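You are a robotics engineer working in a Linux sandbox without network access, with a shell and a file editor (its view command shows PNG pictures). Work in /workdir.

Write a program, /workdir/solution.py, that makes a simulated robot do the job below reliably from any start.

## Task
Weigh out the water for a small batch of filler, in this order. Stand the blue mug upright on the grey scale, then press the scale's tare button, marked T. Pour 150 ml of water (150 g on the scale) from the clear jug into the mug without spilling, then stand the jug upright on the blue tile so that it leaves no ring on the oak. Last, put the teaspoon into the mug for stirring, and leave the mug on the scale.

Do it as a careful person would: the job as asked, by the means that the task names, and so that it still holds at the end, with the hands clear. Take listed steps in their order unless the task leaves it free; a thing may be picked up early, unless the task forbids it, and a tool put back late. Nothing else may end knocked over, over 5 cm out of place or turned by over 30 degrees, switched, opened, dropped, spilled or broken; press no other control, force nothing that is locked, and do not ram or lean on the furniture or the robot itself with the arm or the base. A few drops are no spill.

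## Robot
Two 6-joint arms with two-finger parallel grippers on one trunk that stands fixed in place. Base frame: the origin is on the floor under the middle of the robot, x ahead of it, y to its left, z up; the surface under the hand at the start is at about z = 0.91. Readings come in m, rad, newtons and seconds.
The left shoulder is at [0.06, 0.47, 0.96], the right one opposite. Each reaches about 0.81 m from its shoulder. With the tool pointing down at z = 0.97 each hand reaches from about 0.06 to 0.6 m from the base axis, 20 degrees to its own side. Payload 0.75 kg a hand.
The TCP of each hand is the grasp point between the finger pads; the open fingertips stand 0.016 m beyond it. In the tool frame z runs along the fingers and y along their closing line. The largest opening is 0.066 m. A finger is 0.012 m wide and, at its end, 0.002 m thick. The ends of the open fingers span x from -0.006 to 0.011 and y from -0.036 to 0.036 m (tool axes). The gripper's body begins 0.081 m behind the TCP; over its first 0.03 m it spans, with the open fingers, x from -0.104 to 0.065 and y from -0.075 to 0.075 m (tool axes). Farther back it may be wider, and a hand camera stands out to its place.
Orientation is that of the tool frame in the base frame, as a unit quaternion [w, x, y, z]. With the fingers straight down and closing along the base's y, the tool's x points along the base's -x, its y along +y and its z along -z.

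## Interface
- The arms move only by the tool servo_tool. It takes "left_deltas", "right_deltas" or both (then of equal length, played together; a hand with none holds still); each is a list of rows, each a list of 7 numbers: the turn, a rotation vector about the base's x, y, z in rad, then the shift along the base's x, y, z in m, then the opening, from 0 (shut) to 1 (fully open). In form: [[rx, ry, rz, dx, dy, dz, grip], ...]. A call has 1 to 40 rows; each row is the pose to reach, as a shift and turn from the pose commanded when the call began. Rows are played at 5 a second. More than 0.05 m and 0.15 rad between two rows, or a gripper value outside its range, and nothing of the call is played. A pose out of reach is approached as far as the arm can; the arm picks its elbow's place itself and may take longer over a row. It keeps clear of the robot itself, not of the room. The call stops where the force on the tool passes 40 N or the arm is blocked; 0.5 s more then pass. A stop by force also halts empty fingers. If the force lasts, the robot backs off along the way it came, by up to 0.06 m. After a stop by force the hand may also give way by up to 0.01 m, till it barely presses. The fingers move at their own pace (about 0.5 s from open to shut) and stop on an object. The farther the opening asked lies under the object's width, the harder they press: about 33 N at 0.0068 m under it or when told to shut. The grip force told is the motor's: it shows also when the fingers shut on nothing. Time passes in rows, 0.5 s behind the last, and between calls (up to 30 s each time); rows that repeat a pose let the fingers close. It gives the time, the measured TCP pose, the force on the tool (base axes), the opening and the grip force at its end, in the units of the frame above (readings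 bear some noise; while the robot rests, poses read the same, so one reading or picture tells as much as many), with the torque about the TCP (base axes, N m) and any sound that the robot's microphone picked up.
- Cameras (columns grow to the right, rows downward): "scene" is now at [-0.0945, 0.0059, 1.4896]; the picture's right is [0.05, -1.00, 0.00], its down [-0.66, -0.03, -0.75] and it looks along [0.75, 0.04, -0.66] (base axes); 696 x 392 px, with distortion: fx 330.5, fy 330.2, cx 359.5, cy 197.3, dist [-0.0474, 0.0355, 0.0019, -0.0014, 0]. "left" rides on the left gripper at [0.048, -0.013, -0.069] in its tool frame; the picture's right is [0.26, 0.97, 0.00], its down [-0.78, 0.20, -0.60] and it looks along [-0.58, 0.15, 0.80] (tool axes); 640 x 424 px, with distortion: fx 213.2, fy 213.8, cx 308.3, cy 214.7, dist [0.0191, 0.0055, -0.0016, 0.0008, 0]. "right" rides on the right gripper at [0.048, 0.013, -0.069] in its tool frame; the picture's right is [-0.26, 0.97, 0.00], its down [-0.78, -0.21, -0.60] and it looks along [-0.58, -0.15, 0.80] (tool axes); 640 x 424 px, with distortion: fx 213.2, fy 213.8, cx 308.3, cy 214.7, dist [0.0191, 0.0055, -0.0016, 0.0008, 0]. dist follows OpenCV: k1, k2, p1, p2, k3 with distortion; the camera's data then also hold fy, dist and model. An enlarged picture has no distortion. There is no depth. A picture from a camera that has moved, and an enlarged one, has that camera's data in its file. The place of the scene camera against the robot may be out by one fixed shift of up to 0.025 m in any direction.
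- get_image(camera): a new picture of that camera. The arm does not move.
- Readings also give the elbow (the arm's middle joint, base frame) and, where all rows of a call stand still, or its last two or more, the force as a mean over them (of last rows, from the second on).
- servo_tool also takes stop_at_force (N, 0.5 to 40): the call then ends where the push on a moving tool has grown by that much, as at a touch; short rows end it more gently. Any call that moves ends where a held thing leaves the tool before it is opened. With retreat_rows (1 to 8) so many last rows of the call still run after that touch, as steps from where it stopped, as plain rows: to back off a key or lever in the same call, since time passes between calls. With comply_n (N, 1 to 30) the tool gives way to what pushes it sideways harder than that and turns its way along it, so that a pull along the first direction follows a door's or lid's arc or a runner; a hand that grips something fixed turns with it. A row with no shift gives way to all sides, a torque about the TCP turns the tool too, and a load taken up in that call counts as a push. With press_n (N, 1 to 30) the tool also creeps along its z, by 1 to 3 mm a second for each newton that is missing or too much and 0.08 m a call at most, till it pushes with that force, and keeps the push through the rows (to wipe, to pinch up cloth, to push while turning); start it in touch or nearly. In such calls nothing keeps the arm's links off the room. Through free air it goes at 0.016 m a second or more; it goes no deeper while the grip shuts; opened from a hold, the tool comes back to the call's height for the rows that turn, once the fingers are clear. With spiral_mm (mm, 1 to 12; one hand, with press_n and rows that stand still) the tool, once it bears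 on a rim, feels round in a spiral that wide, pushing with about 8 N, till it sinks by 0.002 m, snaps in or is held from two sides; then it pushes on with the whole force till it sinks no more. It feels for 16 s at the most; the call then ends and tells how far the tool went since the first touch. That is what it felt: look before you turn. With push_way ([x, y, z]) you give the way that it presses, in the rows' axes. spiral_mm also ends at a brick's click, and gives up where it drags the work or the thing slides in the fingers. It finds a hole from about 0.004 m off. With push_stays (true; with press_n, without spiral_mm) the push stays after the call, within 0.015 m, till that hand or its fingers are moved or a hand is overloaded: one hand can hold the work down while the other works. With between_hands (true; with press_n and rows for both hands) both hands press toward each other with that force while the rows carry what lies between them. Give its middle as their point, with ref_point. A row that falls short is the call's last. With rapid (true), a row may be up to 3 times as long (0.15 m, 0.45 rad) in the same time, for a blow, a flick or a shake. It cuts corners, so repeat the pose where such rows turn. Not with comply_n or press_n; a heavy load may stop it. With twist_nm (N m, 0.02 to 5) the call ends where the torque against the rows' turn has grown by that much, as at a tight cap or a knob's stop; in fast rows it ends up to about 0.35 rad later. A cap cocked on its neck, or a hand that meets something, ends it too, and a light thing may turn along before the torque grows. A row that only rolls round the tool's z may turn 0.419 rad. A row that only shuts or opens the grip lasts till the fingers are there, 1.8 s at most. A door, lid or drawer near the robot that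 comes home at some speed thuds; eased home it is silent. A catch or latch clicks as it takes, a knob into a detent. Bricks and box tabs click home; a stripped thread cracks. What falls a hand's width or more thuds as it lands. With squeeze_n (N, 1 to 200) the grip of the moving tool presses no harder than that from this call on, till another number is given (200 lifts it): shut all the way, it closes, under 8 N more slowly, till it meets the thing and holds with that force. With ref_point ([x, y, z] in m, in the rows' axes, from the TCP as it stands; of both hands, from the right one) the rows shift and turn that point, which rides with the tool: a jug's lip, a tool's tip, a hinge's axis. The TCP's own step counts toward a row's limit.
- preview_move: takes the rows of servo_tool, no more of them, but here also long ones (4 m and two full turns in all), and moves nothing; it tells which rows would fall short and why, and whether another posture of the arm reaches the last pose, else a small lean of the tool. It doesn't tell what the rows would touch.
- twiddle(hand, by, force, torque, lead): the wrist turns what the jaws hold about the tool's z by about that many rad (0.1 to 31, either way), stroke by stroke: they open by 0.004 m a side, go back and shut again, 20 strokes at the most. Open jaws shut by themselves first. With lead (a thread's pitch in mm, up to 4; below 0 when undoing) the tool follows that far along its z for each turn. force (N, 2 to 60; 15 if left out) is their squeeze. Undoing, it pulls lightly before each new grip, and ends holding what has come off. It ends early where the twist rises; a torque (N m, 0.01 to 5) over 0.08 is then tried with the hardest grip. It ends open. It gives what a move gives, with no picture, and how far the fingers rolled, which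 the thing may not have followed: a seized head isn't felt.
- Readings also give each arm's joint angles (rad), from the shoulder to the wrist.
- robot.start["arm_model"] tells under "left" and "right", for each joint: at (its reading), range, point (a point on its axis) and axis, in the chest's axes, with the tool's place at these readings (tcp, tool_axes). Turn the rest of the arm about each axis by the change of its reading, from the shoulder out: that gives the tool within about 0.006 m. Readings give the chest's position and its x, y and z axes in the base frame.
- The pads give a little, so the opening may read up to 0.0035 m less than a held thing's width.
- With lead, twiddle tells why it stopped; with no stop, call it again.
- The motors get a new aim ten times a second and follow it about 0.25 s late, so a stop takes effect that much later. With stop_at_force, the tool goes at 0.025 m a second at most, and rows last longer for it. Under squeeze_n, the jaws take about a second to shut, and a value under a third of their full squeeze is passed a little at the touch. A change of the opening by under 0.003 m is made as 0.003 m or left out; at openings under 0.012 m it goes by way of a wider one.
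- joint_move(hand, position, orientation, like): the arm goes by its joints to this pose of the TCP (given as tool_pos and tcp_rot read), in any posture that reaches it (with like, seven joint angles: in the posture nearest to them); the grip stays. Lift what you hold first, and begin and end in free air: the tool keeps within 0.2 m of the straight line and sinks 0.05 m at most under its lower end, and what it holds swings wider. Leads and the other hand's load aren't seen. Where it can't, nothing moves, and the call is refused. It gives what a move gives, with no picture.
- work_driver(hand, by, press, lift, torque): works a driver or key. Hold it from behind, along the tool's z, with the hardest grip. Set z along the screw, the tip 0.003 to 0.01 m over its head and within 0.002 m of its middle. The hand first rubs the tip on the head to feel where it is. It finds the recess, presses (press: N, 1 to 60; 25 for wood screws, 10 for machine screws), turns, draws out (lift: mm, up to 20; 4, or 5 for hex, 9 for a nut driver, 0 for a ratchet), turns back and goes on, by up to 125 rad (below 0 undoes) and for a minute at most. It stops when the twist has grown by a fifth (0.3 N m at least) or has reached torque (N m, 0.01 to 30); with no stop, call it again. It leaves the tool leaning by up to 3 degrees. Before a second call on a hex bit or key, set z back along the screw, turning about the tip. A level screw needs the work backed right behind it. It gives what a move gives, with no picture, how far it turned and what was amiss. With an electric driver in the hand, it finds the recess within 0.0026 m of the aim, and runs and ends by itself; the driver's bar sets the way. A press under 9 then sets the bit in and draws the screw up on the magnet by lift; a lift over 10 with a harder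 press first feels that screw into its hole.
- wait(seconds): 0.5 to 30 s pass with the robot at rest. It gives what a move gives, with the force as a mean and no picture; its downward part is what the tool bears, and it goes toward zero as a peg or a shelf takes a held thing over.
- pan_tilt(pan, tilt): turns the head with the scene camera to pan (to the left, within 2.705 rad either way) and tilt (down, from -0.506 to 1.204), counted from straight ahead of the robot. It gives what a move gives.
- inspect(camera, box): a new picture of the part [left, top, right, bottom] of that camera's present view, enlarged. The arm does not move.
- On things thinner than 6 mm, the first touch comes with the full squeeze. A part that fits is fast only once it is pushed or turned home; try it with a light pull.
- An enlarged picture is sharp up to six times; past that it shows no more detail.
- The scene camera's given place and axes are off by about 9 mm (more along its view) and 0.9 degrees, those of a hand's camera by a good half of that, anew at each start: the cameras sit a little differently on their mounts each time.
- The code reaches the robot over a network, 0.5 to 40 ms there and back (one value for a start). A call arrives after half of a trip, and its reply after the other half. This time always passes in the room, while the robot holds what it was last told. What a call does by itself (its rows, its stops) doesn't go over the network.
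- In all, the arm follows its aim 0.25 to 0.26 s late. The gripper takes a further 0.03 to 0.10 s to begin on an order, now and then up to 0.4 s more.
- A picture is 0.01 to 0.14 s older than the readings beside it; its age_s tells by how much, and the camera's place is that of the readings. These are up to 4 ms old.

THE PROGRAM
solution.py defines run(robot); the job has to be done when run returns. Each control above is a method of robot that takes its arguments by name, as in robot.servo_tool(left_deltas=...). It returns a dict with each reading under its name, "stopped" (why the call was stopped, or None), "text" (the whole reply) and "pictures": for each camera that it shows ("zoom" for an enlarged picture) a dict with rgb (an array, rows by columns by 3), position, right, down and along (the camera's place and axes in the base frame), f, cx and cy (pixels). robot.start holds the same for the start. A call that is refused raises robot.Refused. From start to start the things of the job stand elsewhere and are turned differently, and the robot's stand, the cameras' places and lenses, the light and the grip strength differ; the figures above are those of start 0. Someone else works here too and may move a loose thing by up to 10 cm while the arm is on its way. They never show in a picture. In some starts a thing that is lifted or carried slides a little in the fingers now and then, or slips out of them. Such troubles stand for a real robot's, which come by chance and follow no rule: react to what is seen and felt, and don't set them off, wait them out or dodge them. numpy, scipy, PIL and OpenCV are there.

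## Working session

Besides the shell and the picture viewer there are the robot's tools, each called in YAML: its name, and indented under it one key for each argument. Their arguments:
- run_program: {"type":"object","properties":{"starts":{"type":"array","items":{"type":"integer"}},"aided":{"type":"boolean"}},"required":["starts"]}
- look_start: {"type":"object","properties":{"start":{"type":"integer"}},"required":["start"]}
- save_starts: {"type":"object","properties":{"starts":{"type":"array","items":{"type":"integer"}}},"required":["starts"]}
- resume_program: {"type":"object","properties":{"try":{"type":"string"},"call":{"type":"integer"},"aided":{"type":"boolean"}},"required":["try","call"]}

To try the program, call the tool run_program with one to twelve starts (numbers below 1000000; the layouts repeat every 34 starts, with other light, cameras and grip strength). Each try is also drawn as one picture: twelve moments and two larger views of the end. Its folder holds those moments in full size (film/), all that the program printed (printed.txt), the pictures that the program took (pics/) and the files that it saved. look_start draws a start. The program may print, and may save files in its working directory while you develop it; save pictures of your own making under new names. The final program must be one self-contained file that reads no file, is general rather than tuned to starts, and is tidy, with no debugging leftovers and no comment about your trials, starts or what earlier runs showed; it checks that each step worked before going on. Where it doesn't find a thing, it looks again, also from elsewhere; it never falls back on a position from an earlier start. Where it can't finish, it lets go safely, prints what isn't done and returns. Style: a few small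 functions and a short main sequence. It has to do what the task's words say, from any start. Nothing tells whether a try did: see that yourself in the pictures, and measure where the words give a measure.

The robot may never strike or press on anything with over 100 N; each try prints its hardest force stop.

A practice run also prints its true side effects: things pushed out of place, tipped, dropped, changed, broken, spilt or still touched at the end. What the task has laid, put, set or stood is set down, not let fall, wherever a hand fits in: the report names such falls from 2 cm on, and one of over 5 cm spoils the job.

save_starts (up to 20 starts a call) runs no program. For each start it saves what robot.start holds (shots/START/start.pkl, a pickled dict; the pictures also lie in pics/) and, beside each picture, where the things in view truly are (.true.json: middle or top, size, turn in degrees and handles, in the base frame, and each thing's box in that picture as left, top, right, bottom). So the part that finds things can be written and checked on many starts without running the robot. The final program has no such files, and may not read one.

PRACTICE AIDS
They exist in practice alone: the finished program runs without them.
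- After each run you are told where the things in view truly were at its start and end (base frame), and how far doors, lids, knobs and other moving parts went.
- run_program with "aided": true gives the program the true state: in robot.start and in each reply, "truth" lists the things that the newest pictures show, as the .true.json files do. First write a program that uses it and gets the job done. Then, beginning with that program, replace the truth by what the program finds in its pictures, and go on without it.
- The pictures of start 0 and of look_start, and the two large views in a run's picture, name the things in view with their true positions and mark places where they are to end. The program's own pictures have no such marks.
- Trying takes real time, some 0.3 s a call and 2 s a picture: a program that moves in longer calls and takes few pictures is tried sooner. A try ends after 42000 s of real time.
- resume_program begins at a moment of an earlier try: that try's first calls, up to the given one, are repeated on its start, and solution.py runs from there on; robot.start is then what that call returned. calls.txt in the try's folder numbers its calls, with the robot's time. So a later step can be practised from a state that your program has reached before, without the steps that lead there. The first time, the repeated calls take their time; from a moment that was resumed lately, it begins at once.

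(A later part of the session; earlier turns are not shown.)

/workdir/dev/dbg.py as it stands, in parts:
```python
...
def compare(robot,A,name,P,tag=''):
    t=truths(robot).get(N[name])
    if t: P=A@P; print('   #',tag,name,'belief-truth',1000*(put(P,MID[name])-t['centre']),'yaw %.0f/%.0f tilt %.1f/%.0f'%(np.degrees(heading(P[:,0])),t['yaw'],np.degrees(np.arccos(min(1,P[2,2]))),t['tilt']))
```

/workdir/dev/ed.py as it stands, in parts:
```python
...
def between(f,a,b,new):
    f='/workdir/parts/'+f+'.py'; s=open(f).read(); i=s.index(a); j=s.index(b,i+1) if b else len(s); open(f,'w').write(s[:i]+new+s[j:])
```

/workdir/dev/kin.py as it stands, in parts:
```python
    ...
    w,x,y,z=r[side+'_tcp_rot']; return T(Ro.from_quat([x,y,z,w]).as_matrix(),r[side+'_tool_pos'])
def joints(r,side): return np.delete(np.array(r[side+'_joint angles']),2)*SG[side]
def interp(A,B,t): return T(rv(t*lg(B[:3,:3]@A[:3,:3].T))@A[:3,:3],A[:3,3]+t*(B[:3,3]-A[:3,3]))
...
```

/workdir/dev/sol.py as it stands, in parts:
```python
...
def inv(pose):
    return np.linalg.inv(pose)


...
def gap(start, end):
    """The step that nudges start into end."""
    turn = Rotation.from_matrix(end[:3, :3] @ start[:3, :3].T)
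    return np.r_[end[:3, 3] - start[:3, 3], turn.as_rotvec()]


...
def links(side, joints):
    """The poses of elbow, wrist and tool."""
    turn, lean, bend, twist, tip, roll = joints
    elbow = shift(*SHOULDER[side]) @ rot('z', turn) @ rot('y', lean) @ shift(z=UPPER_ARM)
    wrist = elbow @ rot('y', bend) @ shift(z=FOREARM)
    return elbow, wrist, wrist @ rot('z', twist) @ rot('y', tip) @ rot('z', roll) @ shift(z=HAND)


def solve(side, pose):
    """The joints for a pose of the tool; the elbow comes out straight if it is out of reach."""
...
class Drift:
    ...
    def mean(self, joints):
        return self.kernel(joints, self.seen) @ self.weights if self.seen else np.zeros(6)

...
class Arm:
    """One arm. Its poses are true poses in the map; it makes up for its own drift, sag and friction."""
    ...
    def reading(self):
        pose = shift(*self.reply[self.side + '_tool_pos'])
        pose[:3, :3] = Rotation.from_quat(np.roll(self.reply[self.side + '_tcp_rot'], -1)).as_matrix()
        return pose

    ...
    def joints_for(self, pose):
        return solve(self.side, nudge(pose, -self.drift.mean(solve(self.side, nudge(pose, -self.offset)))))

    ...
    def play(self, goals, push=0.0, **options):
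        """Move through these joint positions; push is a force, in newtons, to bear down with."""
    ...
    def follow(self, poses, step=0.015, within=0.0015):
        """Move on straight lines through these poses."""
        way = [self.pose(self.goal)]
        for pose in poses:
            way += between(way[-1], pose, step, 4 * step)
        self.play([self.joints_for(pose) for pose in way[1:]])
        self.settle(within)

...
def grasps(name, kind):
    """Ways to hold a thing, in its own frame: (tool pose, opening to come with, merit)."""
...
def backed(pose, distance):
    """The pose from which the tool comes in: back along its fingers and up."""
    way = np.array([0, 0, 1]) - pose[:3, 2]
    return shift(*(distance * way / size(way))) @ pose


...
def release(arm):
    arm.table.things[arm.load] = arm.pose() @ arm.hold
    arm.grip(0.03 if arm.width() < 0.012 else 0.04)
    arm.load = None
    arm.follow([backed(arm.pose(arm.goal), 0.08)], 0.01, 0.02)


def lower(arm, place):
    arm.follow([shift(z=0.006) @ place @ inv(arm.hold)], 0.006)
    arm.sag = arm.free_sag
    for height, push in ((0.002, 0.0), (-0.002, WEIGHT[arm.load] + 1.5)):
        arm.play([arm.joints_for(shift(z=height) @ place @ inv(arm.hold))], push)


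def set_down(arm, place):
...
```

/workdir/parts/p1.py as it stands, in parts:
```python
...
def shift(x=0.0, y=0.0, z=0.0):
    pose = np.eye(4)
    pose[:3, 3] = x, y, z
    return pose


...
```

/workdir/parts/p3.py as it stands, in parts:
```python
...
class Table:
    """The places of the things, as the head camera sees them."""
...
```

```bash
cd /workdir; cat parts/p5.py parts/p6.py
```

```text
def skin(name):
    """Points all over a thing, in its own frame."""
    if name == 'spoon':
        return np.vstack([SPOON_BOWL[::3], SPOON_SIDE[::3] * [1, 0, 1]])
    foot, top = WALL[name]
    rings = [arc(foot + (top - foot) * k + 0.001, HEIGHT[name] * k, 17) for k in np.linspace(0, 1, 9)]
    return np.vstack(rings + [HANDLE[name][::2] * [1.07, 1, 1]])


SKIN = {name: skin(name) for name in ('mug', 'jug', 'spoon')}


class Arm:
    """One arm. Its poses are true poses in the map; it makes up for its own drift, sag and friction."""

    def __init__(self, robot, side, table):
        self.robot, self.side, self.table, self.reply = robot, side, table, robot.start
        self.sent = self.reading()
        self.goal, self.sag, self.slack = solve(side, self.sent), np.zeros(6), np.zeros(6)
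        self.drift, self.offset = Drift(side), np.zeros(6)
        self.opening, self.load, self.hold = self.width(), None, np.eye(4)
        view = View(robot.start['pictures'][side])
        view.camera = inv(self.sent) @ view.camera
        self.mount = find_mount(view, self.opening)
        table.arms.append(self)

    def width(self):
        return self.reply[self.side + '_grip_width']

    def reading(self):
        pose = shift(*self.reply[self.side + '_tool_pos'])
        pose[:3, :3] = Rotation.from_quat(np.roll(self.reply[self.side + '_tcp_rot'], -1)).as_matrix()
        return pose

    def pose(self, joints=None):
        joints = solve(self.side, self.reading()) if joints is None else joints
        return nudge(links(self.side, joints)[2], self.drift.mean(joints))

    def joints_for(self, pose):
        return solve(self.side, nudge(pose, -self.drift.mean(solve(self.side, nudge(pose, -self.offset)))))

    def balls(self, pose=None, opening=None):
        """Balls that enclose the fingers (the first eight), the hand and the forearm."""
        pose, opening = self.pose() if pose is None else pose, self.width() if opening is None else opening
        fingers = FINGER + [0, opening / 2, 0, 0]
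        local = np.vstack([fingers, fingers * [1, -1, 1, 1], GRIPPER])
        elbow, wrist, _ = links(self.side, solve(self.side, pose))
        forearm = np.c_[np.linspace(wrist[:3, 3], elbow[:3, 3], 7)[1:], np.full(6, 0.04)]
        return np.vstack([np.c_[put(pose, local[:, :3]), local[:, 3]], forearm])

    def ease(self, poses):
        """How far the joints stay from their limits over these poses, a radian counting as 0.1 m."""
        joints = np.array([solve(self.side, nudge(pose, -self.offset)) for pose in poses])
        return 0.1 * min((joints - LOWEST).min(), (HIGHEST - joints).min())

    def room(self, poses, things, opening, touched=(), load=None, hold=None):
        """The least margin over these poses, up to 0.035 m. Fingers and load may meet what is touched."""
        least = min(self.ease(poses), 0.035)
        if least < -0.01:
            return least
        balls = np.array([self.balls(pose, opening) for pose in poses])
        ends, rest = balls[:, :8].reshape(-1, 4), balls[:, 8:].reshape(-1, 4)
        if load:
            points = np.vstack([put(pose @ hold, SKIN[load]) for pose in poses])
            ends = np.vstack([ends, np.c_[points, np.zeros(len(points))]])
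        low = rest if 'table' in touched else np.vstack([ends, rest])
        things = dict(without(things, load), trunk=flat(-0.05, 0, 0))
        return min(least, clearance(rest, things), clearance(ends, without(things, *touched)),
                   (low[:, 2] - low[:, 3]).min() - TABLE)

    def play(self, goals, push=0.0, **options):
        """Move through these joint positions; push is a force, in newtons, to bear down with."""
        aims, lift = [self.sent], WEIGHT.get(self.load, 0) - push
        for goal in goals:
            self.slack, self.goal = np.clip(self.slack + 4 * (goal - self.goal), -FRICTION, FRICTION), goal
            lead = self.sag + self.slack + lift * levers(self.side, goal)[2] / STIFFNESS
            joints = np.clip(goal + lead, LOWEST - 0.03, HIGHEST + 0.02)
            aims += between(aims[-1], links(self.side, joints)[2], 0.045, 0.14)
        for first in range(1, len(aims), 40):
            part = aims[first:first + 40]
            rows = [np.r_[np.roll(gap(self.sent, aim), 3), min(1, self.opening / WIDEST)].tolist() for aim in part]
            self.reply, self.sent = self.robot.servo_tool(**{self.side + '_deltas': rows}, **options), part[-1]
            if self.reply['stopped'] or 'out of reach' in self.reply['text']:
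                self.sent = self.reading()
                self.goal = solve(self.side, self.sent)
                raise Trouble(f"the {self.side} arm was stopped: {self.reply['stopped'] or 'out of reach'}")

    def settle(self, within=0.0015):
        """Work off what the soft joints still lack of their goal."""
        for _ in range(5):
            miss = gap(self.reading(), links(self.side, self.goal)[2])
            if size(miss[:3]) < within and size(miss[3:]) < 10 * within:
                return
            lack = self.goal - solve(self.side, self.reading())
            onward = self.slack * np.sign(lack) > 0.8 * FRICTION
            self.sag = np.clip(self.sag + 0.9 * lack * (onward | (np.abs(lack) > FRICTION)), -0.09, 0.09)
            self.slack = np.where(np.abs(lack) > 0.002, np.sign(lack) * FRICTION, self.slack)
            self.play([self.goal])

    def follow(self, poses, step=0.015, within=0.0015):
        """Move on straight lines through these poses."""
        way = [self.pose(self.goal)]
        for pose in poses:
            way += between(way[-1], pose, step, 4 * step)
        self.play([self.joints_for(pose) for pose in way[1:]])
        self.settle(within)

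    def ways_to(self, target):
        """Ways to a pose, lower ones first. A vessel stays upright on them."""
        start = self.pose(self.goal)
        for rise in (0, 0.025, 0.05, 0.08, 0.12, 0.16):
            ends, top = [], max(start[2, 3], target[2, 3]) + rise
            for pose in (start, target):
                lift, outward = min(top - pose[2, 3], 2 * rise), pose[:2, 3] - SHOULDER[self.side][:2]
                ends.append(shift(*(-0.35 * lift * outward / size(outward)), lift) @ pose)
            if self.load in RADIUS:
                across = between(*ends, 0.015, 0.06)
            else:
                first, last = (np.clip(self.joints_for(pose), LOWEST + 0.1, HIGHEST - 0.1) for pose in ends)
                count = int(max(np.abs(last - first)[:3].sum() / 0.07, np.abs(last - first).max() / 0.12)) + 2
                across = [self.pose(joints) for joints in np.linspace(first, last, count)]
            yield between(start, ends[0]) * (rise > 0) + across + between(ends[1], target)

    def travel(self, target, within=0.003):
        """Go to a pose by the lowest way that keeps clear of everything."""
        def room(poses):
            return self.room(poses, self.table.things, max(self.width(), self.opening), (), self.load, self.hold)

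        enough = min(0.028, room([self.pose(self.goal)]), room([target])) - 0.004
        best = (-1, None)
        for way in self.ways_to(target):
            goals = [self.joints_for(pose) for pose in way]
            if np.abs(np.diff([self.goal] + goals, axis=0)).max() < 0.5:
                best = max(best, (room(way), goals), key=lambda entry: entry[0])
            if best[0] > enough:
                break
        if best[0] < min(enough, 0.004):
            raise Trouble(f'the {self.side} arm has no clear way')
        self.play(best[1])
        self.settle(within)

    def grip(self, opening):
        self.opening = opening
        self.play([self.goal])

    def park(self):
        side = np.sign(SHOULDER[self.side][1])
        self.travel(tool([0.3, 0.52 * side, 1.175], 0.15 * side, 1.25), 0.02)

    def view(self, box=None):
        """A picture from the hand's camera, or an enlarged part of it, with the fingers masked."""
        if box is None:
            view = View(self.robot.get_image(camera=self.side)['pictures'][self.side])
        else:
            view = View(self.robot.inspect(camera=self.side, box=box)['pictures']['zoom'])
        view.camera = self.mount
        for side, stretch in product((-1, 1), (((0, 0.005), (0.03, 0.017)), ((0.03, 0.017), (0.05, 0.04), (0.075, 0.05)))):
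            view.hide([[0.0025 + across * (0.007 + flare * back), side * (self.width() / 2 + out), 0.018 - back]
                       for back, thick in stretch for out, flare in ((-0.002, 0.25), (thick, 0.05)) for across in (-1, 1)])
        view.camera = self.pose() @ self.mount
        return view

    def look(self):
        """Find the hand's true pose from what its camera sees of the map. Gives the picture, or None."""
        view, joints = self.view(), solve(self.side, self.reading())
        pose, spread, matches = register(view, self.table.things, self.pose(), self.mount, self.drift.covariance(joints))
        if matches < 50:
            return None
        self.drift.add(joints, gap(self.reading(), pose), 16 * spread + np.diag([0.0008] * 3 + [0.003] * 3) ** 2)
        self.offset, view.camera = self.drift.mean(joints) * [1, 1, 1, 0, 0, 0], pose @ self.mount
        return view

    def track(self):
        """Find how the load truly sits in the hand, from the head camera. True if it is there."""
        guess = self.pose() @ self.hold
        view, pivot = self.table.zoom(hull_of(self.load, guess, 0.04)), guess @ shift(0.03, 0, 0.08)
        spread = np.diag([0.004, 0.004, 0.003, 0.04, 0.04, 0.04]) ** 2
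        fitted, _, matches = register(view, {self.load: guess}, pivot, inv(pivot) @ view.camera, spread)
        if matches >= 25:
            self.hold = inv(self.pose()) @ pivot @ inv(fitted) @ guess
        return matches >= 25


# ------------------------------------------------------------------------------------- planning

def grasps(name, kind):
    """Ways to hold a thing, in its own frame: (tool pose, opening to come with, merit)."""
    if kind == 'handle':
        tip = dict(mug=(0.047, 0, 0.05), jug=(0.047, 0, 0.07))[name]
        return [(tool(tip, np.pi, pitch), 0.04, -0.01 * abs(pitch - 0.75)) for pitch in (0.45, 0.6, 0.75, 0.9)]
    if kind == 'stem':
        return [(tool((-0.022, 0, 0.001), turn, pitch), 0.03, -0.02 * abs(pitch - 1.5))
                for turn, pitch in grid((0, np.pi), (1.0, 1.2, 1.4, 1.57, 1.75))]
    return [(rot('z', angle) @ tool((0.0365, way * 0.011 / np.tan(pitch), HEIGHT[name] - 0.022), way * np.pi / 2, pitch),
             0.03, 0.012 * min(pitch - 1.1, 0))
            for angle, way, pitch in grid(np.linspace(1.25, TURN - 1.25, 13), (-1, 1), (0.8, 1.0, 1.2, 1.45))]


def backed(pose, distance):
    """The pose from which the tool comes in: back along its fingers and up."""
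    way = np.array([0, 0, 1]) - pose[:3, 2]
    return shift(*(distance * way / size(way))) @ pose


def hover(pose):
    """The pose from which the hand's camera has a good look at what the tool is to meet."""
    return shift(z=0.012) @ pose @ shift(z=-0.095)


def best(options, what):
    """The plan with the highest score among (margin, merit, plan), of those with a margin at all."""
    usable = [(margin + merit, plan) for margin, merit, plan in options if margin > 0.002]
    if not usable:
        raise Trouble(f'there is no way to {what}')
    return max(usable, key=lambda entry: entry[0])[1]


def pick_room(arm, name, grasp, opening):
    pose = arm.table.things[name] @ grasp
    return arm.room([pose, backed(pose, 0.035), hover(pose), shift(z=0.04) @ pose], arm.table.things, opening, (name, 'table'))


def place_room(arm, name, grasp, place, support):
    pose, things = place @ grasp, arm.table.things
    return arm.room([pose, shift(z=0.035) @ pose], things, 0.03, (support, 'table'), name, inv(grasp))


def transfers(arm, name, kind, places, support):
    """Options to take a thing to one of these places, each a pair of pose and merit."""
    for grasp, opening, merit in grasps(name, kind):
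        start, first = arm.table.things[name] @ grasp, pick_room(arm, name, grasp, opening)
        for place, worth in places if first > 0.002 else ():
            sweep = abs(gap(start, place @ grasp)[5])
            if sweep < 2.6 and arm.ease([place @ grasp]) > 0.002:
                way = [shift(z=0.03) @ pose for pose in between(start, place @ grasp, 0.2, 0.5)]
                if np.abs(np.diff([solve(arm.side, pose) for pose in [start] + way], axis=0)).max() < 1.5:
                    margin = min(first, arm.ease(way), place_room(arm, name, grasp, place, support))
                    yield margin, merit + worth - 0.002 * sweep, (arm, grasp, opening, place)


def mug_places(scale):
    """Places on the scale: near its middle, in reach of both arms, the handle off display and button."""
    def cost(spot):
        left, right = (size((put(scale, spot) - SHOULDER[side])[:2]) for side in ('left', 'right'))
        return size(spot[:2] - [0, 0.012]) + 3 * max(left - 0.74, 0) + 3 * max(right - 0.68, 0)

    spot = min(grid(np.arange(-5, 6) * 0.007, np.arange(-2, 9) * 0.007, [HEIGHT['scale']]), key=cost)
    places = [shift(*spot) @ rot('z', yaw) for yaw in np.arange(0, TURN, TURN / 16)]
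    return [(scale @ place, 0.2 * min(min(size(put(place, [0.07, 0, 0]) - mark) for mark in (BUTTON, DISPLAY)) - 0.1, 0))
            for place in places]


def presses(arms, things):
    """Options to press the tare button with the lowest corner of the shut fingers."""
    button = put(things['scale'], BUTTON)
    for arm, swing, pitch, roll in product(arms, np.arange(-4, 5) * 0.3, np.arange(0.65, 1.6, 0.13), (0, -0.7, 0.7)):
        pose = tool(button, heading(button - SHOULDER[arm.side]) + swing, pitch, roll)
        pose = pose @ shift(*(np.tanh(4 * pose[2, :2]) * [0.004, 0.002]))
        yield arm.room([pose, backed(pose, 0.05)], things, 0, ('scale', 'table')), 0.012 * pitch - 0.003 * abs(roll), (arm, pose)


def pouring(mug, way, lip, tilt):
    """The jug's pose, tilted toward the heading way over the part of its rim at the angle lip from its handle."""
    back = np.interp(tilt, [0, 0.6, 0.85], [0.062, 0.017, 0.01])
    steep = max(tilt, 0.6)
    over = (0.014 + (RADIUS['mug'] - min(back, 0.017)) * np.cos(steep)) / np.sin(steep)
    return (flat(*mug[:2, 3], way, mug[2, 3] + HEIGHT['mug'] + over) @ shift(-back) @ rot('y', tilt)
            @ shift(-0.039, 0, -HEIGHT['jug']) @ rot('z', -lip))


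def pours(arm, hold):
    """Options (way, lip) to pour from the jug as it is held."""
    things = arm.table.things
    outward = heading(things['mug'][:3, 3] - SHOULDER[arm.side])
    for swing, lip in grid(np.arange(-6, 7) * 0.2, (-2.1, -1.85, -1.57, -1.3, 1.3, 1.57, 1.85, 2.1)):
        way = outward + swing + np.pi + lip
        poses = [pouring(things['mug'], way, lip, tilt) @ inv(hold) for tilt in (0, 0.3, 0.6, 0.85, 1.1, 1.4)]
        if arm.ease(poses) > 0.002 and np.abs(np.diff([solve(arm.side, pose) for pose in poses], axis=0)).max() < 1.0:
            jug = np.vstack([put(pose @ hold, SKIN['jug']) for pose in poses])
            near = clearance(np.c_[jug, np.zeros(len(jug))], dict(mug=things['mug']))
            margin = arm.room(poses, things, 0.01, ('mug',), 'jug', hold)
            yield margin if near > 0.009 else -1, -0.01 * abs(abs(lip) - 1.57) - 0.003 * abs(swing), (way, lip)


def tile_places(arm, hold):
    """Options to stand the jug, as it is held, on the tile."""
    tile = arm.table.things['tile']
    outward = heading(tile[:3, 3] - SHOULDER[arm.side])
    for along, swing in grid(np.arange(-3, 4) * 0.01, np.arange(-5, 6) * 0.2):
        place = flat(*put(tile, [along, 0, 0])[:2], outward + np.pi + swing, TABLE + HEIGHT['tile'])
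        yield place_room(arm, 'jug', inv(hold), place, 'tile'), -0.3 * abs(along) - 0.005 * abs(swing), place


def dips(arm, hold):
    """Options to stand the spoon, as it is held, in the mug: the tool's pose and the way that the spoon points."""
    things = arm.table.things
    mug = things['mug']
    outward = heading(mug[:3, 3] - SHOULDER[arm.side])
    for swing, lean in grid(np.arange(-4, 5) * 0.25, (-0.25, -0.12, 0, 0.12, 0.25)):
        spoon = (flat(*mug[:2, 3], outward + swing, mug[2, 3] + 0.055) @ rot('y', np.pi / 2 + lean) @ rot('x', np.pi)
                 @ shift(-0.027, 0, -0.008))
        spoon = spoon if (spoon @ inv(hold))[:2, 2] @ (spoon[:2, 3] - SHOULDER[arm.side][:2]) > 0 else spoon @ shift(z=0.016) @ rot('x', np.pi)
        pose = spoon @ inv(hold)
        poses = [pose, shift(z=0.05) @ pose, shift(z=0.115) @ pose, backed(pose, 0.05)]
        yield arm.room(poses, things, 0.02, ('mug', 'scale'), 'spoon', hold), -0.003 * abs(swing) - 0.01 * abs(lean), pose
```

```bash
cd /workdir; cat parts/p7.py solution.py dev/dbg.py dev/ed.py dev/build.sh
```

```text
# ---------------------------------------------------------------------------------------- steps

def survey(table, arms):
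    for arm in arms:
        arm.park()
    table.face()
    overview = table.zoom(grid(*zip(*WORKTOP), [TABLE, TABLE + 0.1]))
    for name in ('scale', 'mug', 'jug', 'tile', 'cup', 'spoon'):
        if not table.search(name, overview) and name != 'cup':
            raise Trouble(f'the {name} was not found')
        if name in ('scale', 'tile'):
            overview.camera = table.level() @ overview.camera


def calibrate(arm):
    outward = heading(arm.table.things['scale'][:3, 3] - SHOULDER[arm.side])
    side = np.sign(SHOULDER[arm.side][1])
    for swing in (0.0, 0.5 * side):
        spot = put(flat(*SHOULDER[arm.side][:2], outward - 0.5 * swing), [0.42, 0, 0.225])
        arm.travel(tool(spot, outward + swing, 1.15), 0.02)
        arm.look()
    arm.park()


def confirm(arm, name):
    """With the hand close to a thing, make sure that it is still where the map has it."""
    table, pose = arm.table, arm.table.things[name]
    views = [view for view in (table.zoom(hull_of(name, pose, 0.045), name), arm.look()) if view]
    shares = [share for share in (match(view, name, pose) for view in views) if share is not None]
    print('   confirm', name, np.round(shares, 2).tolist(), len(views))
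    if max(shares, default=1) < 0.33:
        raise Trouble(f'the {name} is no longer where it was')
    return views


def take(arm, name, grasp, opening):
    """Close in on a thing, grip it and lift it."""
    table, pose = arm.table, arm.table.things[name] @ grasp
    arm.opening = opening
    arm.travel(hover(pose))
    views = confirm(arm, name)
    if name in HANDLE:
        turned = spin(views, name, table.things[name], 0.04)
        if abs(gap(table.things[name], turned)[5]) > 0.25:
            table.things[name] = turned
            raise Trouble(f'the handle of the {name} points elsewhere')
    for distance in (0.035, 0):
        arm.follow([backed(pose, distance)], 0.01)
        confirm(arm, name)
    arm.grip(0)
    print('   width', arm.width())
    arm.load, arm.hold, arm.free_sag = name, inv(grasp), arm.sag
    del table.things[name]
    arm.follow([shift(z=0.035) @ arm.pose(arm.goal)], 0.008)
    print('   track', arm.track())


def release(arm):
    arm.table.things[arm.load] = arm.pose() @ arm.hold
    arm.grip(0.03 if arm.width() < 0.012 else 0.04)
    arm.load = None
    arm.follow([backed(arm.pose(arm.goal), 0.08)], 0.01, 0.02)


def lower(arm, place):
    arm.follow([shift(z=0.006) @ place @ inv(arm.hold)], 0.006)
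    arm.sag = arm.free_sag
    for height, push in ((0.002, 0.0), (-0.002, WEIGHT[arm.load] + 1.5)):
        arm.play([arm.joints_for(shift(z=height) @ place @ inv(arm.hold))], push)


def set_down(arm, place):
    name = arm.load
    arm.travel(shift(z=0.03) @ place @ inv(arm.hold))
    arm.track()
    lower(arm, place)
    arm.table.things[name], arm.load = place, None
    arm.grip(0.032)
    arm.follow([backed(arm.pose(arm.goal), 0.08)], 0.01, 0.02)
import sys; sys.path.insert(0,'/workdir/dev')
from dbg import *
def run(robot):
    table=Table(robot); L,R=arms=[Arm(robot,s,table) for s in('left','right')]
    survey(table,arms); T=table.things; A=align(T,truths(robot)); shots=[]
    st=Arm.settle
    def settle(s,within=0.0015):
        m0=gap(s.reading(),links(s.side,s.goal)[2]); t=s.reply['time']; st(s,within); m=gap(s.reading(),links(s.side,s.goal)[2])
        if within<0.01: print('      settle',1000*m0[:3],'->',1000*m[:3],'%.0fs'%(s.reply['time']-t),'sag',(1000*s.sag).round())
    Arm.settle=settle
    def disp(tag):
        v=table.zoom(put(T['scale'],DISPLAY+grid((-.04,.04),(-.03,.03),[0])),finest=1e4); shots.append((tag,v,T['scale']))
    for a in arms: calibrate(a)
    for k in range(3):
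        try:
            arm,grasp,opening,place=best(transfers(R,'mug','rim',mug_places(T['scale']),'scale'),'mug')
            take(arm,'mug',grasp,opening); break
        except Trouble as e:
            print(e); R.follow([backed(R.pose(R.goal),0.06)],within=0.02); R.park(); table.search('mug',table.zoom(grid(*zip(*WORKTOP), [TABLE, TABLE + 0.1])))
    compare(robot,A,'mug',arm.pose()@arm.hold,'lifted')
    set_down(arm,place); compare(robot,A,'mug',place,'placed'); arm.park(); disp('mug')
    arm,pose=best(presses(arms,T),'press'); arm.opening=0; arm.travel(backed(pose,0.05)); arm.look(); arm.follow([shift(z=0.012)@pose]); arm.look(); arm.follow([shift(z=0.006)@pose])
    for f in(0,2):
        arm.play([arm.joints_for(shift(z=-0.002)@pose)],f); b=[t for t in truths(robot).values() if 'button' in t['name']]
        print('push',f,1000*gap(pose,arm.pose()),arm.reply[arm.side+'_force'],b and b[0]['now'],[l for l in arm.reply['text'].split('\n') if 'sound' in l]); disp('push%d'%f)
    arm.follow([shift(z=0.02)@pose,backed(pose,0.07)],within=0.02); disp('rel'); arm.park(); disp('tared')
    grasp,opening,_=grasps('jug','handle')[2]; take(L,'jug',grasp,opening); compare(robot,A,'jug',L.pose()@L.hold,'lifted')
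    way,lip=best(pours(L,L.hold),'pour'); print('way',way,lip)
    L.travel(pouring(T['mug'],way,lip,0)@inv(L.hold)); L.track()
    L.follow([pouring(T['mug'],way,lip,t)@inv(L.hold) for t in(0.2,0.4,0.6)]); compare(robot,A,'jug',L.pose()@L.hold,'before'); print(L.track()); compare(robot,A,'jug',L.pose()@L.hold,'after')
    Arm.settle=st
    for d in np.arange(36,74,1.5):
        L.follow([pouring(T['mug'],way,lip,np.radians(d))@inv(L.hold)],within=0.004); disp('%.1f'%d)
        if d in(48,60,72):
            for k in range(3): robot.wait(seconds=1); disp('w')
            compare(robot,A,'jug',L.pose()@L.hold,'before'); print(L.track()); compare(robot,A,'jug',L.pose()@L.hold,'after')
    pickle.dump(shots,open('shots.pkl','wb'))
    L.follow([pouring(T['mug'],way,lip,t)@inv(L.hold) for t in(1.0,0.8,0.6,0.4,0.2,0)],within=0.01); L.track()
    place=best(tile_places(L,L.hold),'tile'); set_down(L,place); compare(robot,A,'jug',place,'placed'); L.park(); disp('end')
    pickle.dump(shots,open('shots.pkl','wb'))
import sys; sys.path.insert(0,'/workdir/dev')
import sol, numpy as np, cv2, pickle
from sol import *
np.set_printoptions(precision=1,suppress=True,linewidth=200)
N={'mug':'mug','scale':'batch scale','jug':'gauging jug','tile':'navy wall tile','spoon':'teaspoon'}
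def tpose(t):
    c=np.array(t['centre']); yaw=np.radians(t['yaw']); off={'mug':0.019,'gauging jug':0.023}.get(t['name'],0)
    return flat(c[0]-off*np.cos(yaw),c[1]-off*np.sin(yaw),yaw,t['foot_top_z'][0])
def truths(robot): return {t['name']:t for t in robot.get_image(camera='scene').get('truth',[])}
def align(things,tr):
    ns=[n for n in('mug','scale','jug','tile') if N[n] in tr]
    A=np.array([things[n][:2,3] for n in ns]); B=np.array([tpose(tr[N[n]])[:2,3] for n in ns])
    a,b=A-A.mean(0),B-B.mean(0); th=np.arctan2((a[:,0]*b[:,1]-a[:,1]*b[:,0]).sum(),(a*b).sum())
    return shift(*B.mean(0))@rot('z',th)@shift(*-A.mean(0))
MID=dict(mug=[.019,0,.0475],jug=[.023,0,.06],spoon=[0,0,.007],scale=[0,0,.009],tile=[0,0,.004])
def compare(robot,A,name,P,tag=''):
    t=truths(robot).get(N[name])
    if t: P=A@P; print('   #',tag,name,'belief-truth',1000*(put(P,MID[name])-t['centre']),'yaw %.0f/%.0f tilt %.1f/%.0f'%(np.degrees(heading(P[:,0])),t['yaw'],np.degrees(np.arccos(min(1,P[2,2]))),t['tilt']))
def sub(f,a,b):
    f='/workdir/parts/'+f+'.py'; s=open(f).read(); assert s.count(a)==1,(f,s.count(a),a); open(f,'w').write(s.replace(a,b))
def between(f,a,b,new):
    f='/workdir/parts/'+f+'.py'; s=open(f).read(); i=s.index(a); j=s.index(b,i+1) if b else len(s); open(f,'w').write(s[:i]+new+s[j:])
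cat /workdir/parts/p*.py > /workdir/dev/sol.py
```

```bash
cd /workdir; ls runs/011_start10 runs/011_start10/film; tail -25 runs/011_start10/calls.txt | cut -c1-400; cat runs/011_start10/printed.txt | tail -40 | cut -c1-250
```

```text
runs/011_start10:
calls.txt
film
film.png
pics
printed.txt
solution.py

runs/011_start10/film:
00_0s.png
01_5s.png
02_8s.png
03_14s.png
04_26s.png
05_32s.png
06_51s.png
07_56s.png
08_62s.png
09_64s.png
10_75s.png
11_75s.png
32 53.0 s get_image
33 55.9 s servo_tool
34 56.6 s servo_tool
35 56.6 s inspect
36 56.6 s get_image
37 58.5 s servo_tool
38 59.2 s servo_tool
39 59.2 s inspect
40 59.2 s get_image
41 60.5 s servo_tool
42 62.0 s servo_tool
43 62.7 s servo_tool
44 63.4 s servo_tool
45 64.1 s servo_tool
46 64.2 s inspect
47 64.3 s get_image
48 69.0 s servo_tool
49 69.8 s servo_tool
50 69.8 s inspect
51 71.2 s servo_tool
52 71.9 s servo_tool
53 72.7 s servo_tool
54 73.6 s servo_tool
55 74.3 s servo_tool
56 75.3 s servo_tool
      settle [0.1 1.3 6.8] -> [-0.7 -1.1 -0.1] 2s sag [  5. -13. -13.  -7.   0.   6.]
   confirm mug [0.56, 0.61] 2
      settle [ 1.9 -1.  -0.2] -> [-0.3 -0.8 -0.2] 1s sag [  5.  -6. -24.  -8.   6.   9.]
   confirm mug [0.56, 0.88] 2
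      settle [ 0.5 -2.5 -0.4] -> [-0.8  0.3  0.4] 1s sag [  2.  -6. -20.  -8.   4.   6.]
   confirm mug [0.62] 1
   width 0.0077
      settle [-4.1  1.5  1.6] -> [ 0.8  0.7 -0.1] 2s sag [  2. -18.   4.  -5.   3.   6.]
   track True
   # lifted mug belief-truth [-2.  -3.2  2.9] yaw -176/-176 tilt 7.6/8
      settle [  1.6   1.9 -10.4] -> [-0.1 -0.5 -1.3] 1s sag [ -1.  14. -35.  10.  28.  -2.]
Traceback (most recent call last):
  File "solution.py", line 21, in run
    set_down(arm,place); compare(robot,A,'mug',place,'placed'); arm.park(); disp('mug')
    ~~~~~~~~^^^^^^^^^^^
  File "/workdir/dev/sol.py", line 1037, in set_down
    lower(arm, place)
    ~~~~~^^^^^^^^^^^^
  File "/workdir/dev/sol.py", line 1027, in lower
    arm.follow([shift(z=0.006) @ place @ inv(arm.hold)], 0.006)
    ~~~~~~~~~~^^^^^^^^^^^^^^^^^^^^^^^^^^^^^^^^^^^^^^^^^^^^^^^^^
  File "/workdir/dev/sol.py", line 760, in follow
    self.settle(within)
    ~~~~~~~~~~~^^^^^^^^
  File "solution.py", line 8, in settle
    m0=gap(s.reading(),links(s.side,s.goal)[2]); t=s.reply['time']; st(s,within); m=gap(s.reading(),links(s.side,s.goal)[2])
                                                                    ~~^^^^^^^^^^
  File "/workdir/dev/sol.py", line 752, in settle
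    self.play([self.goal])
    ~~~~~~~~~^^^^^^^^^^^^^
  File "/workdir/dev/sol.py", line 740, in play
    raise Trouble(f"the {self.side} arm was stopped: {self.reply['stopped'] or 'out of reach'}")
sol.Trouble: the right arm was stopped: stopped in row 1 (right hand): the force on the tool passed its limit at 40 N (the readings are from after the stop); the commanded pose is now the measured one
```

View /workdir/runs/011_start10/film.png

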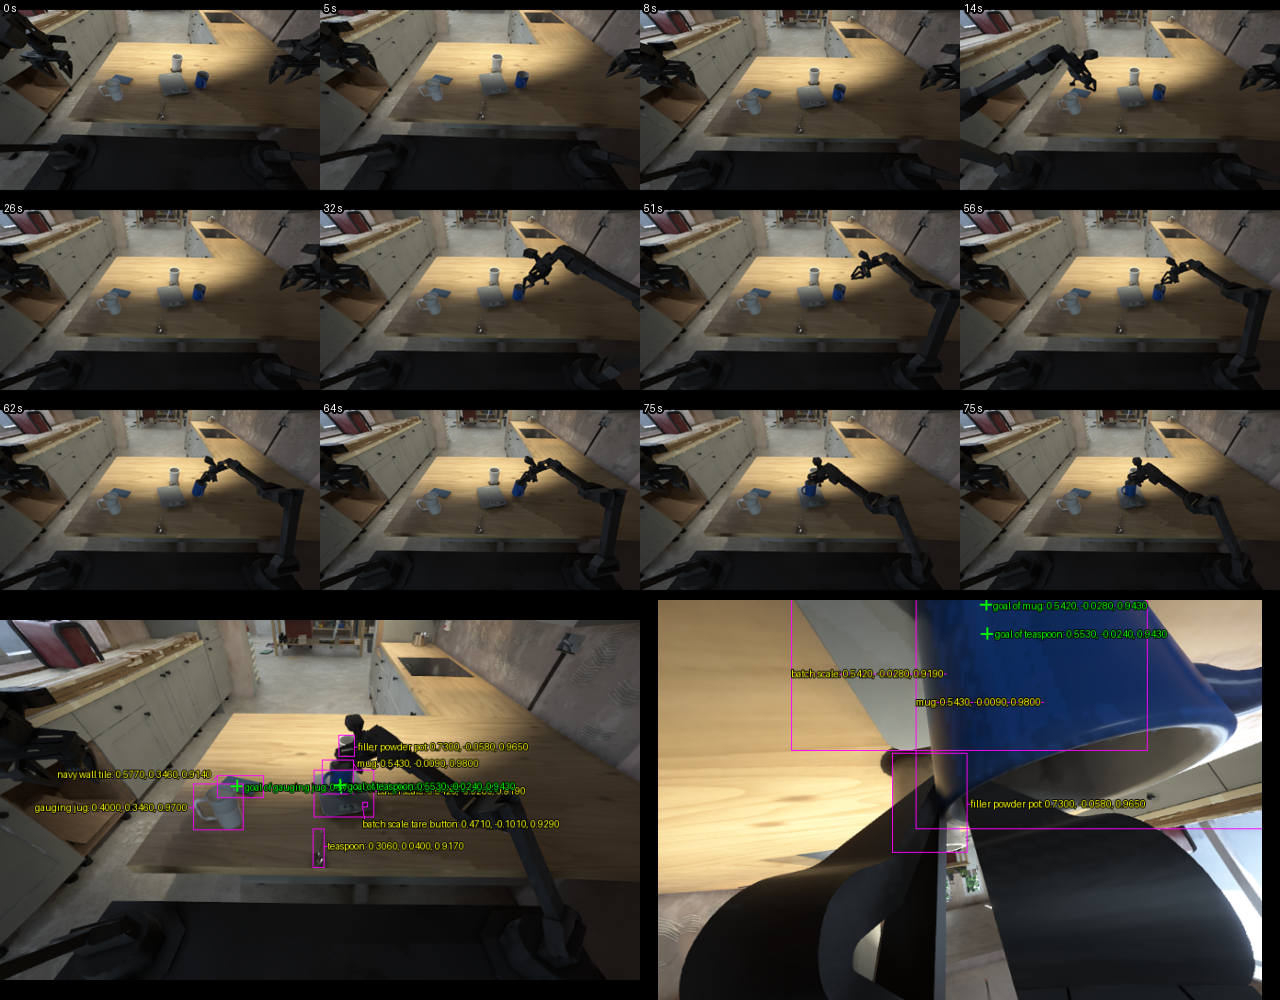

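```bash
cd /workdir; cat >> dev/dbg.py <<'EOF'

class Spy:
    """logs all calls into log.txt"""
    def __init__(s,robot,n=0):
        s.r,s.start,s.Refused,s.n,s.f=robot,robot.start,robot.Refused,n,open('log.txt','w',buffering=1)
    def note(s,*a): print('  ',*a,file=s.f)
    def __getattr__(s,m):
        def call(**k):
            r=getattr(s.r,m)(**k); s.n+=1; line='%d %s'%(s.n,m)
            if 'time' in r: s.t=r['time']; line+=' t%.1f'%r['time']
            if 'camera' in k: line+=' '+k['camera']
            for side in('left','right'):
                if side+'_deltas' in k:
                    line+=' %s n%d p%s F%s w%.1f'%(side[0],len(k[side+'_deltas']),1000*np.array(r[side+'_tool_pos']),np.array(r[side+'_force']),1000*r[side+'_grip_width'])
            if r.get('stopped'): line+=' STOP '+str(r['stopped'])
            for l in r.get('text','').split('\n'):
                if 'sound' in l or 'heard' in l: line+=' | '+l
            print(line,file=s.f); return r
        return call
def checkpoint(tag,table,extra=None):
    r=table.robot; objs=[table]+table.arms
    for o in objs: o.robot=None
    views,table.views=table.views,{k:None for k in table.views}; table.tried=None
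    pickle.dump((table,extra,r.n),open('ck_%s.pkl'%tag,'wb')); table.views=views
    for o in objs: o.robot=r
    r.note('CHECKPOINT',tag,r.n)
def restore(path,robot):
    table,extra,n=pickle.load(open(path,'rb')); robot=Spy(robot,n)
    for o in [table]+table.arms: o.robot=robot
    return robot,table,extra
EOF
python3 - <<'EOF'
import sys; sys.path.insert(0,'dev')
from ed import *
between('p7','def release(arm):','def set_down','''def lower(arm, place):
    """Bring the load down over its place until it bears."""
    pose = place @ inv(arm.hold)
    arm.follow([shift(z=0.014) @ pose], 0.006)
    for height in np.arange(0.006, -0.02, -0.004):
        before = arm.reading()[2, 3]
        arm.play([arm.joints_for(shift(z=height) @ pose)])
        print('   lower %.0f moved %.1f' % (1000 * height, 1000 * (before - arm.reading()[2, 3])), 1000 * gap(pose, arm.pose()))
        if height < -0.003 and before - arm.reading()[2, 3] < 0.0012:
            return


''')
s=open('solution.py').read()
s=s.replace("    table=Table(robot); L,R","    robot=Spy(robot); table=Table(robot); L,R")
s=s.replace("if within<0.01: print(","if within<0.01: robot.note(")
s=s.replace("    set_down(arm,place); compare(robot,A,'mug'","    checkpoint('lifted',table,(A,place)); set_down(arm,place); compare(robot,A,'mug'")
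s=s.replace("    grasp,opening,_=grasps('jug'","    checkpoint('tared',table,A); grasp,opening,_=grasps('jug'")
s=s.replace("    Arm.settle=st\n","    Arm.settle=st; checkpoint('tilted',table,(A,way,lip))\n")
s=s.replace("    pickle.dump(shots,open('shots.pkl','wb'))\n    L.follow","    pickle.dump(shots,open('shots.pkl','wb')); checkpoint('poured',table,(A,way,lip))\n    L.follow")
open('solution.py','w').write(s)
EOF
sh dev/build.sh
```

```text
(no output)
```

run_program:
  starts: [10]
  aided: true

```text
start 10: the program crashed; ended at 83 s after 61 calls; force stops 1, the hardest at 40 N; side effects: mug blue is still touched; picture: runs/012_start10/film.png
truly, at the start (base frame, m): mug middle [0.521, -0.221, 0.957], turned -173.0 degrees; batch scale middle [0.542, -0.028, 0.919], turned -77.0 degrees; batch scale tare button middle [0.471, -0.101, 0.929], slid to -0.0 (shut 0.0, open 0.002); gauging jug middle [0.4, 0.346, 0.97], turned 105.0 degrees; navy wall tile middle [0.577, 0.346, 0.914], turned 73.0 degrees; teaspoon middle [0.306, 0.04, 0.917], turned 175.0 degrees
truly, at the end (base frame, m): mug middle [0.541, -0.015, 0.979], turned 125.0 degrees; batch scale middle [0.542, -0.028, 0.919], turned -77.0 degrees; batch scale tare button middle [0.471, -0.101, 0.929], slid to -0.0 (shut 0.0, open 0.002); gauging jug middle [0.4, 0.346, 0.97], turned 105.0 degrees; navy wall tile middle [0.577, 0.346, 0.914], turned 73.0 degrees; teaspoon middle [0.306, 0.04, 0.917], turned 175.0 degrees; filler powder pot middle [0.73, -0.058, 0.965], turned 90.0 degrees
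truly, parts that move: batch scale tare button slides from 0 (shut) to 2 (open) mm: -0 at the start, -0 to -0 on the way, -0 at the end
   confirm mug [0.56, 0.62] 2
   confirm mug [0.56, 0.87] 2
   confirm mug [0.61] 1
   width 0.0073
   track True
   # lifted mug belief-truth [-2.8 -3.3  2.4] yaw -176/-175 tilt 6.2/7
   lower 6 moved 7.0 [  0.9  -1.2   6.6 -11.7   4.8  -4.8]
   lower 2 moved 6.3 [  2.2  -0.2   0.3 -10.9   4.6  -7.2]
   lower -2 moved 0.1 [ 2.2 -0.3  0.1 -7.5 -0.5 -9.6]
   lower -6 moved 0.3 [ 2.5 -0.1 -0.1 -3.6 -6.5 -5.5]
Traceback (most recent call last):
  File "solution.py", line 21, in run
    checkpoint('lifted',table,(A,place)); set_down(arm,place); compare(robot,A,'mug',place,'placed'); arm.park(); disp('mug')
                                          ~~~~~~~~^^^^^^^^^^^
  File "/workdir/dev/sol.py", line 1038, in set_down
    arm.follow([backed(arm.pose(arm.goal), 0.08)], 0.01, 0.02)
    ~~~~~~~~~~^^^^^^^^^^^^^^^^^^^^^^^^^^^^^^^^^^^^^^^^^^^^^^^^
  File "/workdir/dev/sol.py", line 760, in follow
    self.settle(within)
    ~~~~~~~~~~~^^^^^^^^
  File "solution.py", line 8, in settle
    m0=gap(s.reading(),links(s.side,s.goal)[2]); t=s.reply['time']; st(s,within); m=gap(s.reading(),links(s.side,s.goal)[2])
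                                                                    ~~^^^^^^^^^^
  File "/workdir/dev/sol.py", line 752, in settle
    self.play([self.goal])
    ~~~~~~~~~^^^^^^^^^^^^^
  File "/workdir/dev/sol.py", line 740, in play
    raise Trouble(f"the {self.side} arm was stopped: {self.reply['stopped'] or 'out of reach'}")
sol.Trouble: the right arm was stopped: stopped in row 1 (right hand): the force on the tool passed its limit at 40 N (the readings are from after the stop); the commanded pose is now the measured one
```

```bash
cd /workdir; tail -42 runs/012_start10/log.txt | cut -c1-170
```

```text
27 servo_tool t52.2 r n1 p[ 563.  -290.2 1066.2] F[-5.2 -0.8 -4.9] w30.1
28 servo_tool t53.0 r n1 p[ 563.  -289.8 1068.9] F[-3.8 -1.3 -7.4] w30.1
29 servo_tool t53.8 r n1 p[ 562.4 -288.8 1069.1] F[ 2.5 -0.1 -6.4] w30.1
30 servo_tool t54.5 r n1 p[ 561.7 -290.6 1073.4] F[24.5  3.4  4.5] w30.1
         settle [0.6 0.6 7.8] -> [0.  0.8 0.2] 3s sag [  2. -28.  -6.  -5.  -4.  -1.]
31 inspect scene
32 get_image right
33 servo_tool t57.5 r n8 p[ 568.  -236.8 1031.7] F[-6.1 -2.   2.5] w30.1
34 servo_tool t58.2 r n1 p[ 571.1 -236.3 1028.7] F[-21.3  -3.8  -6.7] w30.1
35 servo_tool t58.9 r n1 p[ 570.2 -236.1 1025.5] F[3.3 0.1 5.3] w30.1
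         settle [ 2.5 -0.  -5.9] -> [ 0.3 -0.7  0.3] 1s sag [  2. -10. -18.  -9.   3.   8.]
36 inspect scene
37 get_image right
38 servo_tool t60.9 r n4 p[ 571.1 -221.8  994.4] F[ 2.4 -0.5  5.6] w30.1
         settle [ 0.9 -0.6 -0.9] -> [ 0.9 -0.6 -0.9] 0s sag [  2. -10. -18.  -9.   3.   8.]
39 inspect scene
40 get_image right
41 servo_tool t62.3 r n1 p[ 571.1 -221.4  993.9] F[-6.6 -1.9  5.2] w7.3
42 servo_tool t63.8 r n5 p[ 574.8 -220.  1029.4] F[  0.    0.3 -11.3] w5.9
43 servo_tool t64.5 r n1 p[ 572.5 -223.5 1025.8] F[26.5  6.1  0. ] w5.9
44 servo_tool t65.3 r n1 p[ 571.9 -223.1 1027.4] F[21.9  4.5 -1. ] w5.9
         settle [-2.5 -2.4 -1.2] -> [0.4 0.7 0.8] 2s sag [  2. -23.   0.  -7.  -1.   7.]
45 inspect scene
46 get_image scene
   CHECKPOINT lifted 46
47 servo_tool t70.4 r n22 p[ 571.   -58.  1059.8] F[2.6 2.9 5.5] w5.3
48 servo_tool t71.1 r n1 p[ 570.8  -57.  1045.6] F[-24.9 -23.  -14.7] w5.3
         settle [  0.7   1.1 -16. ] -> [ 0.9  0.1 -1.8] 1s sag [ -0.   7. -19.   7.  20.   2.]
49 inspect scene
50 servo_tool t72.6 r n4 p[ 565.1  -56.6 1035.1] F[-22.9 -21.9 -13. ] w5.3
51 servo_tool t73.3 r n1 p[ 565.2  -56.7 1033.7] F[-20.4 -21.2 -12.1] w5.3
         settle [ 0.4  0.6 -1.3] -> [0.3 0.7 0.1] 1s sag [ -0.  31. -63.   7.  47.  -0.]
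52 servo_tool t74.0 r n1 p[ 566.4  -57.3 1026.7] F[ 4.6  4.1 -0.8] w5.3
53 servo_tool t74.9 r n1 p[ 567.7  -56.2 1020.4] F[23.8 22.1  9.2] w5.3
54 servo_tool t75.6 r n1 p[ 567.7  -56.3 1020.3] F[19.8 18.6  7.5] w5.3
55 servo_tool t76.3 r n1 p[ 568.  -56. 1020.] F[22.3 21.5 12. ] w5.3
56 servo_tool t77.6 r n1 p[ 565.8  -57.1 1005.6] F[13.3 13.5  6.9] w32.2
57 servo_tool t79.9 r n9 p[ 531.8  -76.1 1031.6] F[-16.9 -18.1  -4.6] w32.2
58 servo_tool t80.6 r n1 p[ 534.5  -73.4 1031.8] F[-15.4 -15.   11.6] w31.8
59 servo_tool t81.3 r n1 p[ 532.9  -75.3 1031.4] F[-8.1 -7.2 24.3] w31.8
60 servo_tool t82.1 r n1 p[ 534.8  -73.4 1031.4] F[-2.2 -1.3 34.5] w31.5
61 servo_tool t82.7 r n1 p[ 536.2  -72.  1032.5] F[7.6 6.5 4.6] w32.2 STOP stopped in row 1 (right hand): the force on the tool passed its limit at 40 N (the readings are
```

View /workdir/runs/012_start10/film.png

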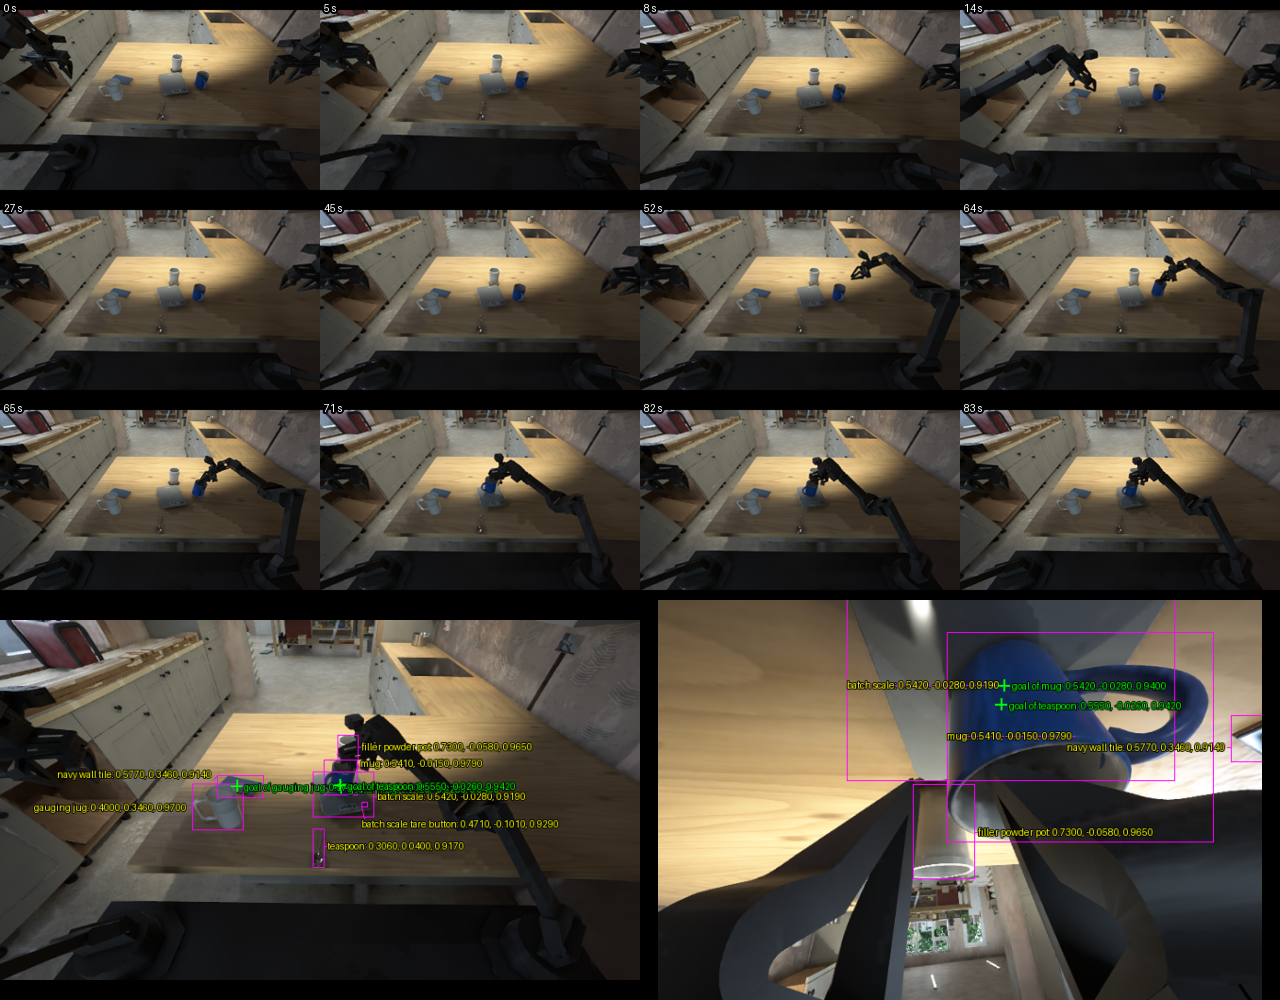

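```bash
cd /workdir; cat > dev/t20.py <<'EOF'
from dbg import *
table,(A,place),n=pickle.load(open('/workdir/runs/012_start10/ck_lifted.pkl','rb'))
R=table.arms[1]
np.set_printoptions(precision=3,suppress=True)
pose=place@inv(R.hold); print(pose); 
for p in (shift(z=.03)@pose,shift(z=.014)@pose,pose,shift(z=-.006)@pose,backed(pose,.04),backed(pose,.08)):
    q=R.joints_for(p); print(q, links('right',q)[2][:3,3], 1000*gap(p,R.pose(q)))
print(R.drift.mean(q))
EOF
cd dev; python3 t20.py
```

```text
[[-0.747 -0.341  0.571  0.594]
 [-0.245  0.939  0.241 -0.071]
 [-0.619  0.04  -0.785  1.012]
 [ 0.     0.     0.     1.   ]]
[ 0.752  0.941  0.429 -0.265  1.151  0.48 ] [ 0.572 -0.057  1.044] [ 0.016  0.19  -0.247 -1.155  1.014  1.644]
[ 0.752  0.922  0.518 -0.273  1.084  0.498] [ 0.572 -0.057  1.028] [-0.004  0.173 -0.249 -1.061  1.045  1.467]
[ 0.752  0.913  0.581 -0.281  1.031  0.512] [ 0.572 -0.056  1.014] [-0.018  0.161 -0.247 -0.993  1.055  1.363]
[ 0.752  0.911  0.605 -0.284  1.01   0.519] [ 0.572 -0.056  1.008] [-0.023  0.156 -0.245 -0.966  1.056  1.327]
[ 0.76   0.866  0.539 -0.274  1.119  0.497] [ 0.56  -0.062  1.052] [ 0.012  0.173 -0.252 -1.121  1.008  1.419]
[ 0.769  0.839  0.457 -0.269  1.227  0.479] [ 0.548 -0.068  1.089] [ 0.05   0.188 -0.248 -1.265  0.932  1.542]
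[ 0.022 -0.013 -0.002  0.002  0.007  0.038]
```

```bash
cd /workdir; cp solution.py dev/test_pour.py; cat > solution.py <<'EOF'
import sys; sys.path.insert(0,'/workdir/dev')
from dbg import *
def run(robot):
    robot,table,(A,place)=restore('/workdir/runs/012_start10/ck_lifted.pkl',robot); L,R=table.arms
    pl=Arm.play
    def play(s,goals,push=0.0,**k):
        try: pl(s,goals,push,**k)
        finally:
            J=np.array(s.reply[s.side+'_joint angles'])[[0,1,3,4,5,6]]
            robot.note('goal',(1000*s.goal).round(),'sent',(1000*solve(s.side,s.sent)).round(),'read',(1000*solve(s.side,s.reading())).round(),'J',1000*J); robot.note(s.reply['text'][:250].replace('\n',' / '))
    Arm.play=play
    set_down(R,place)
EOF
```

```text
(no output)
```

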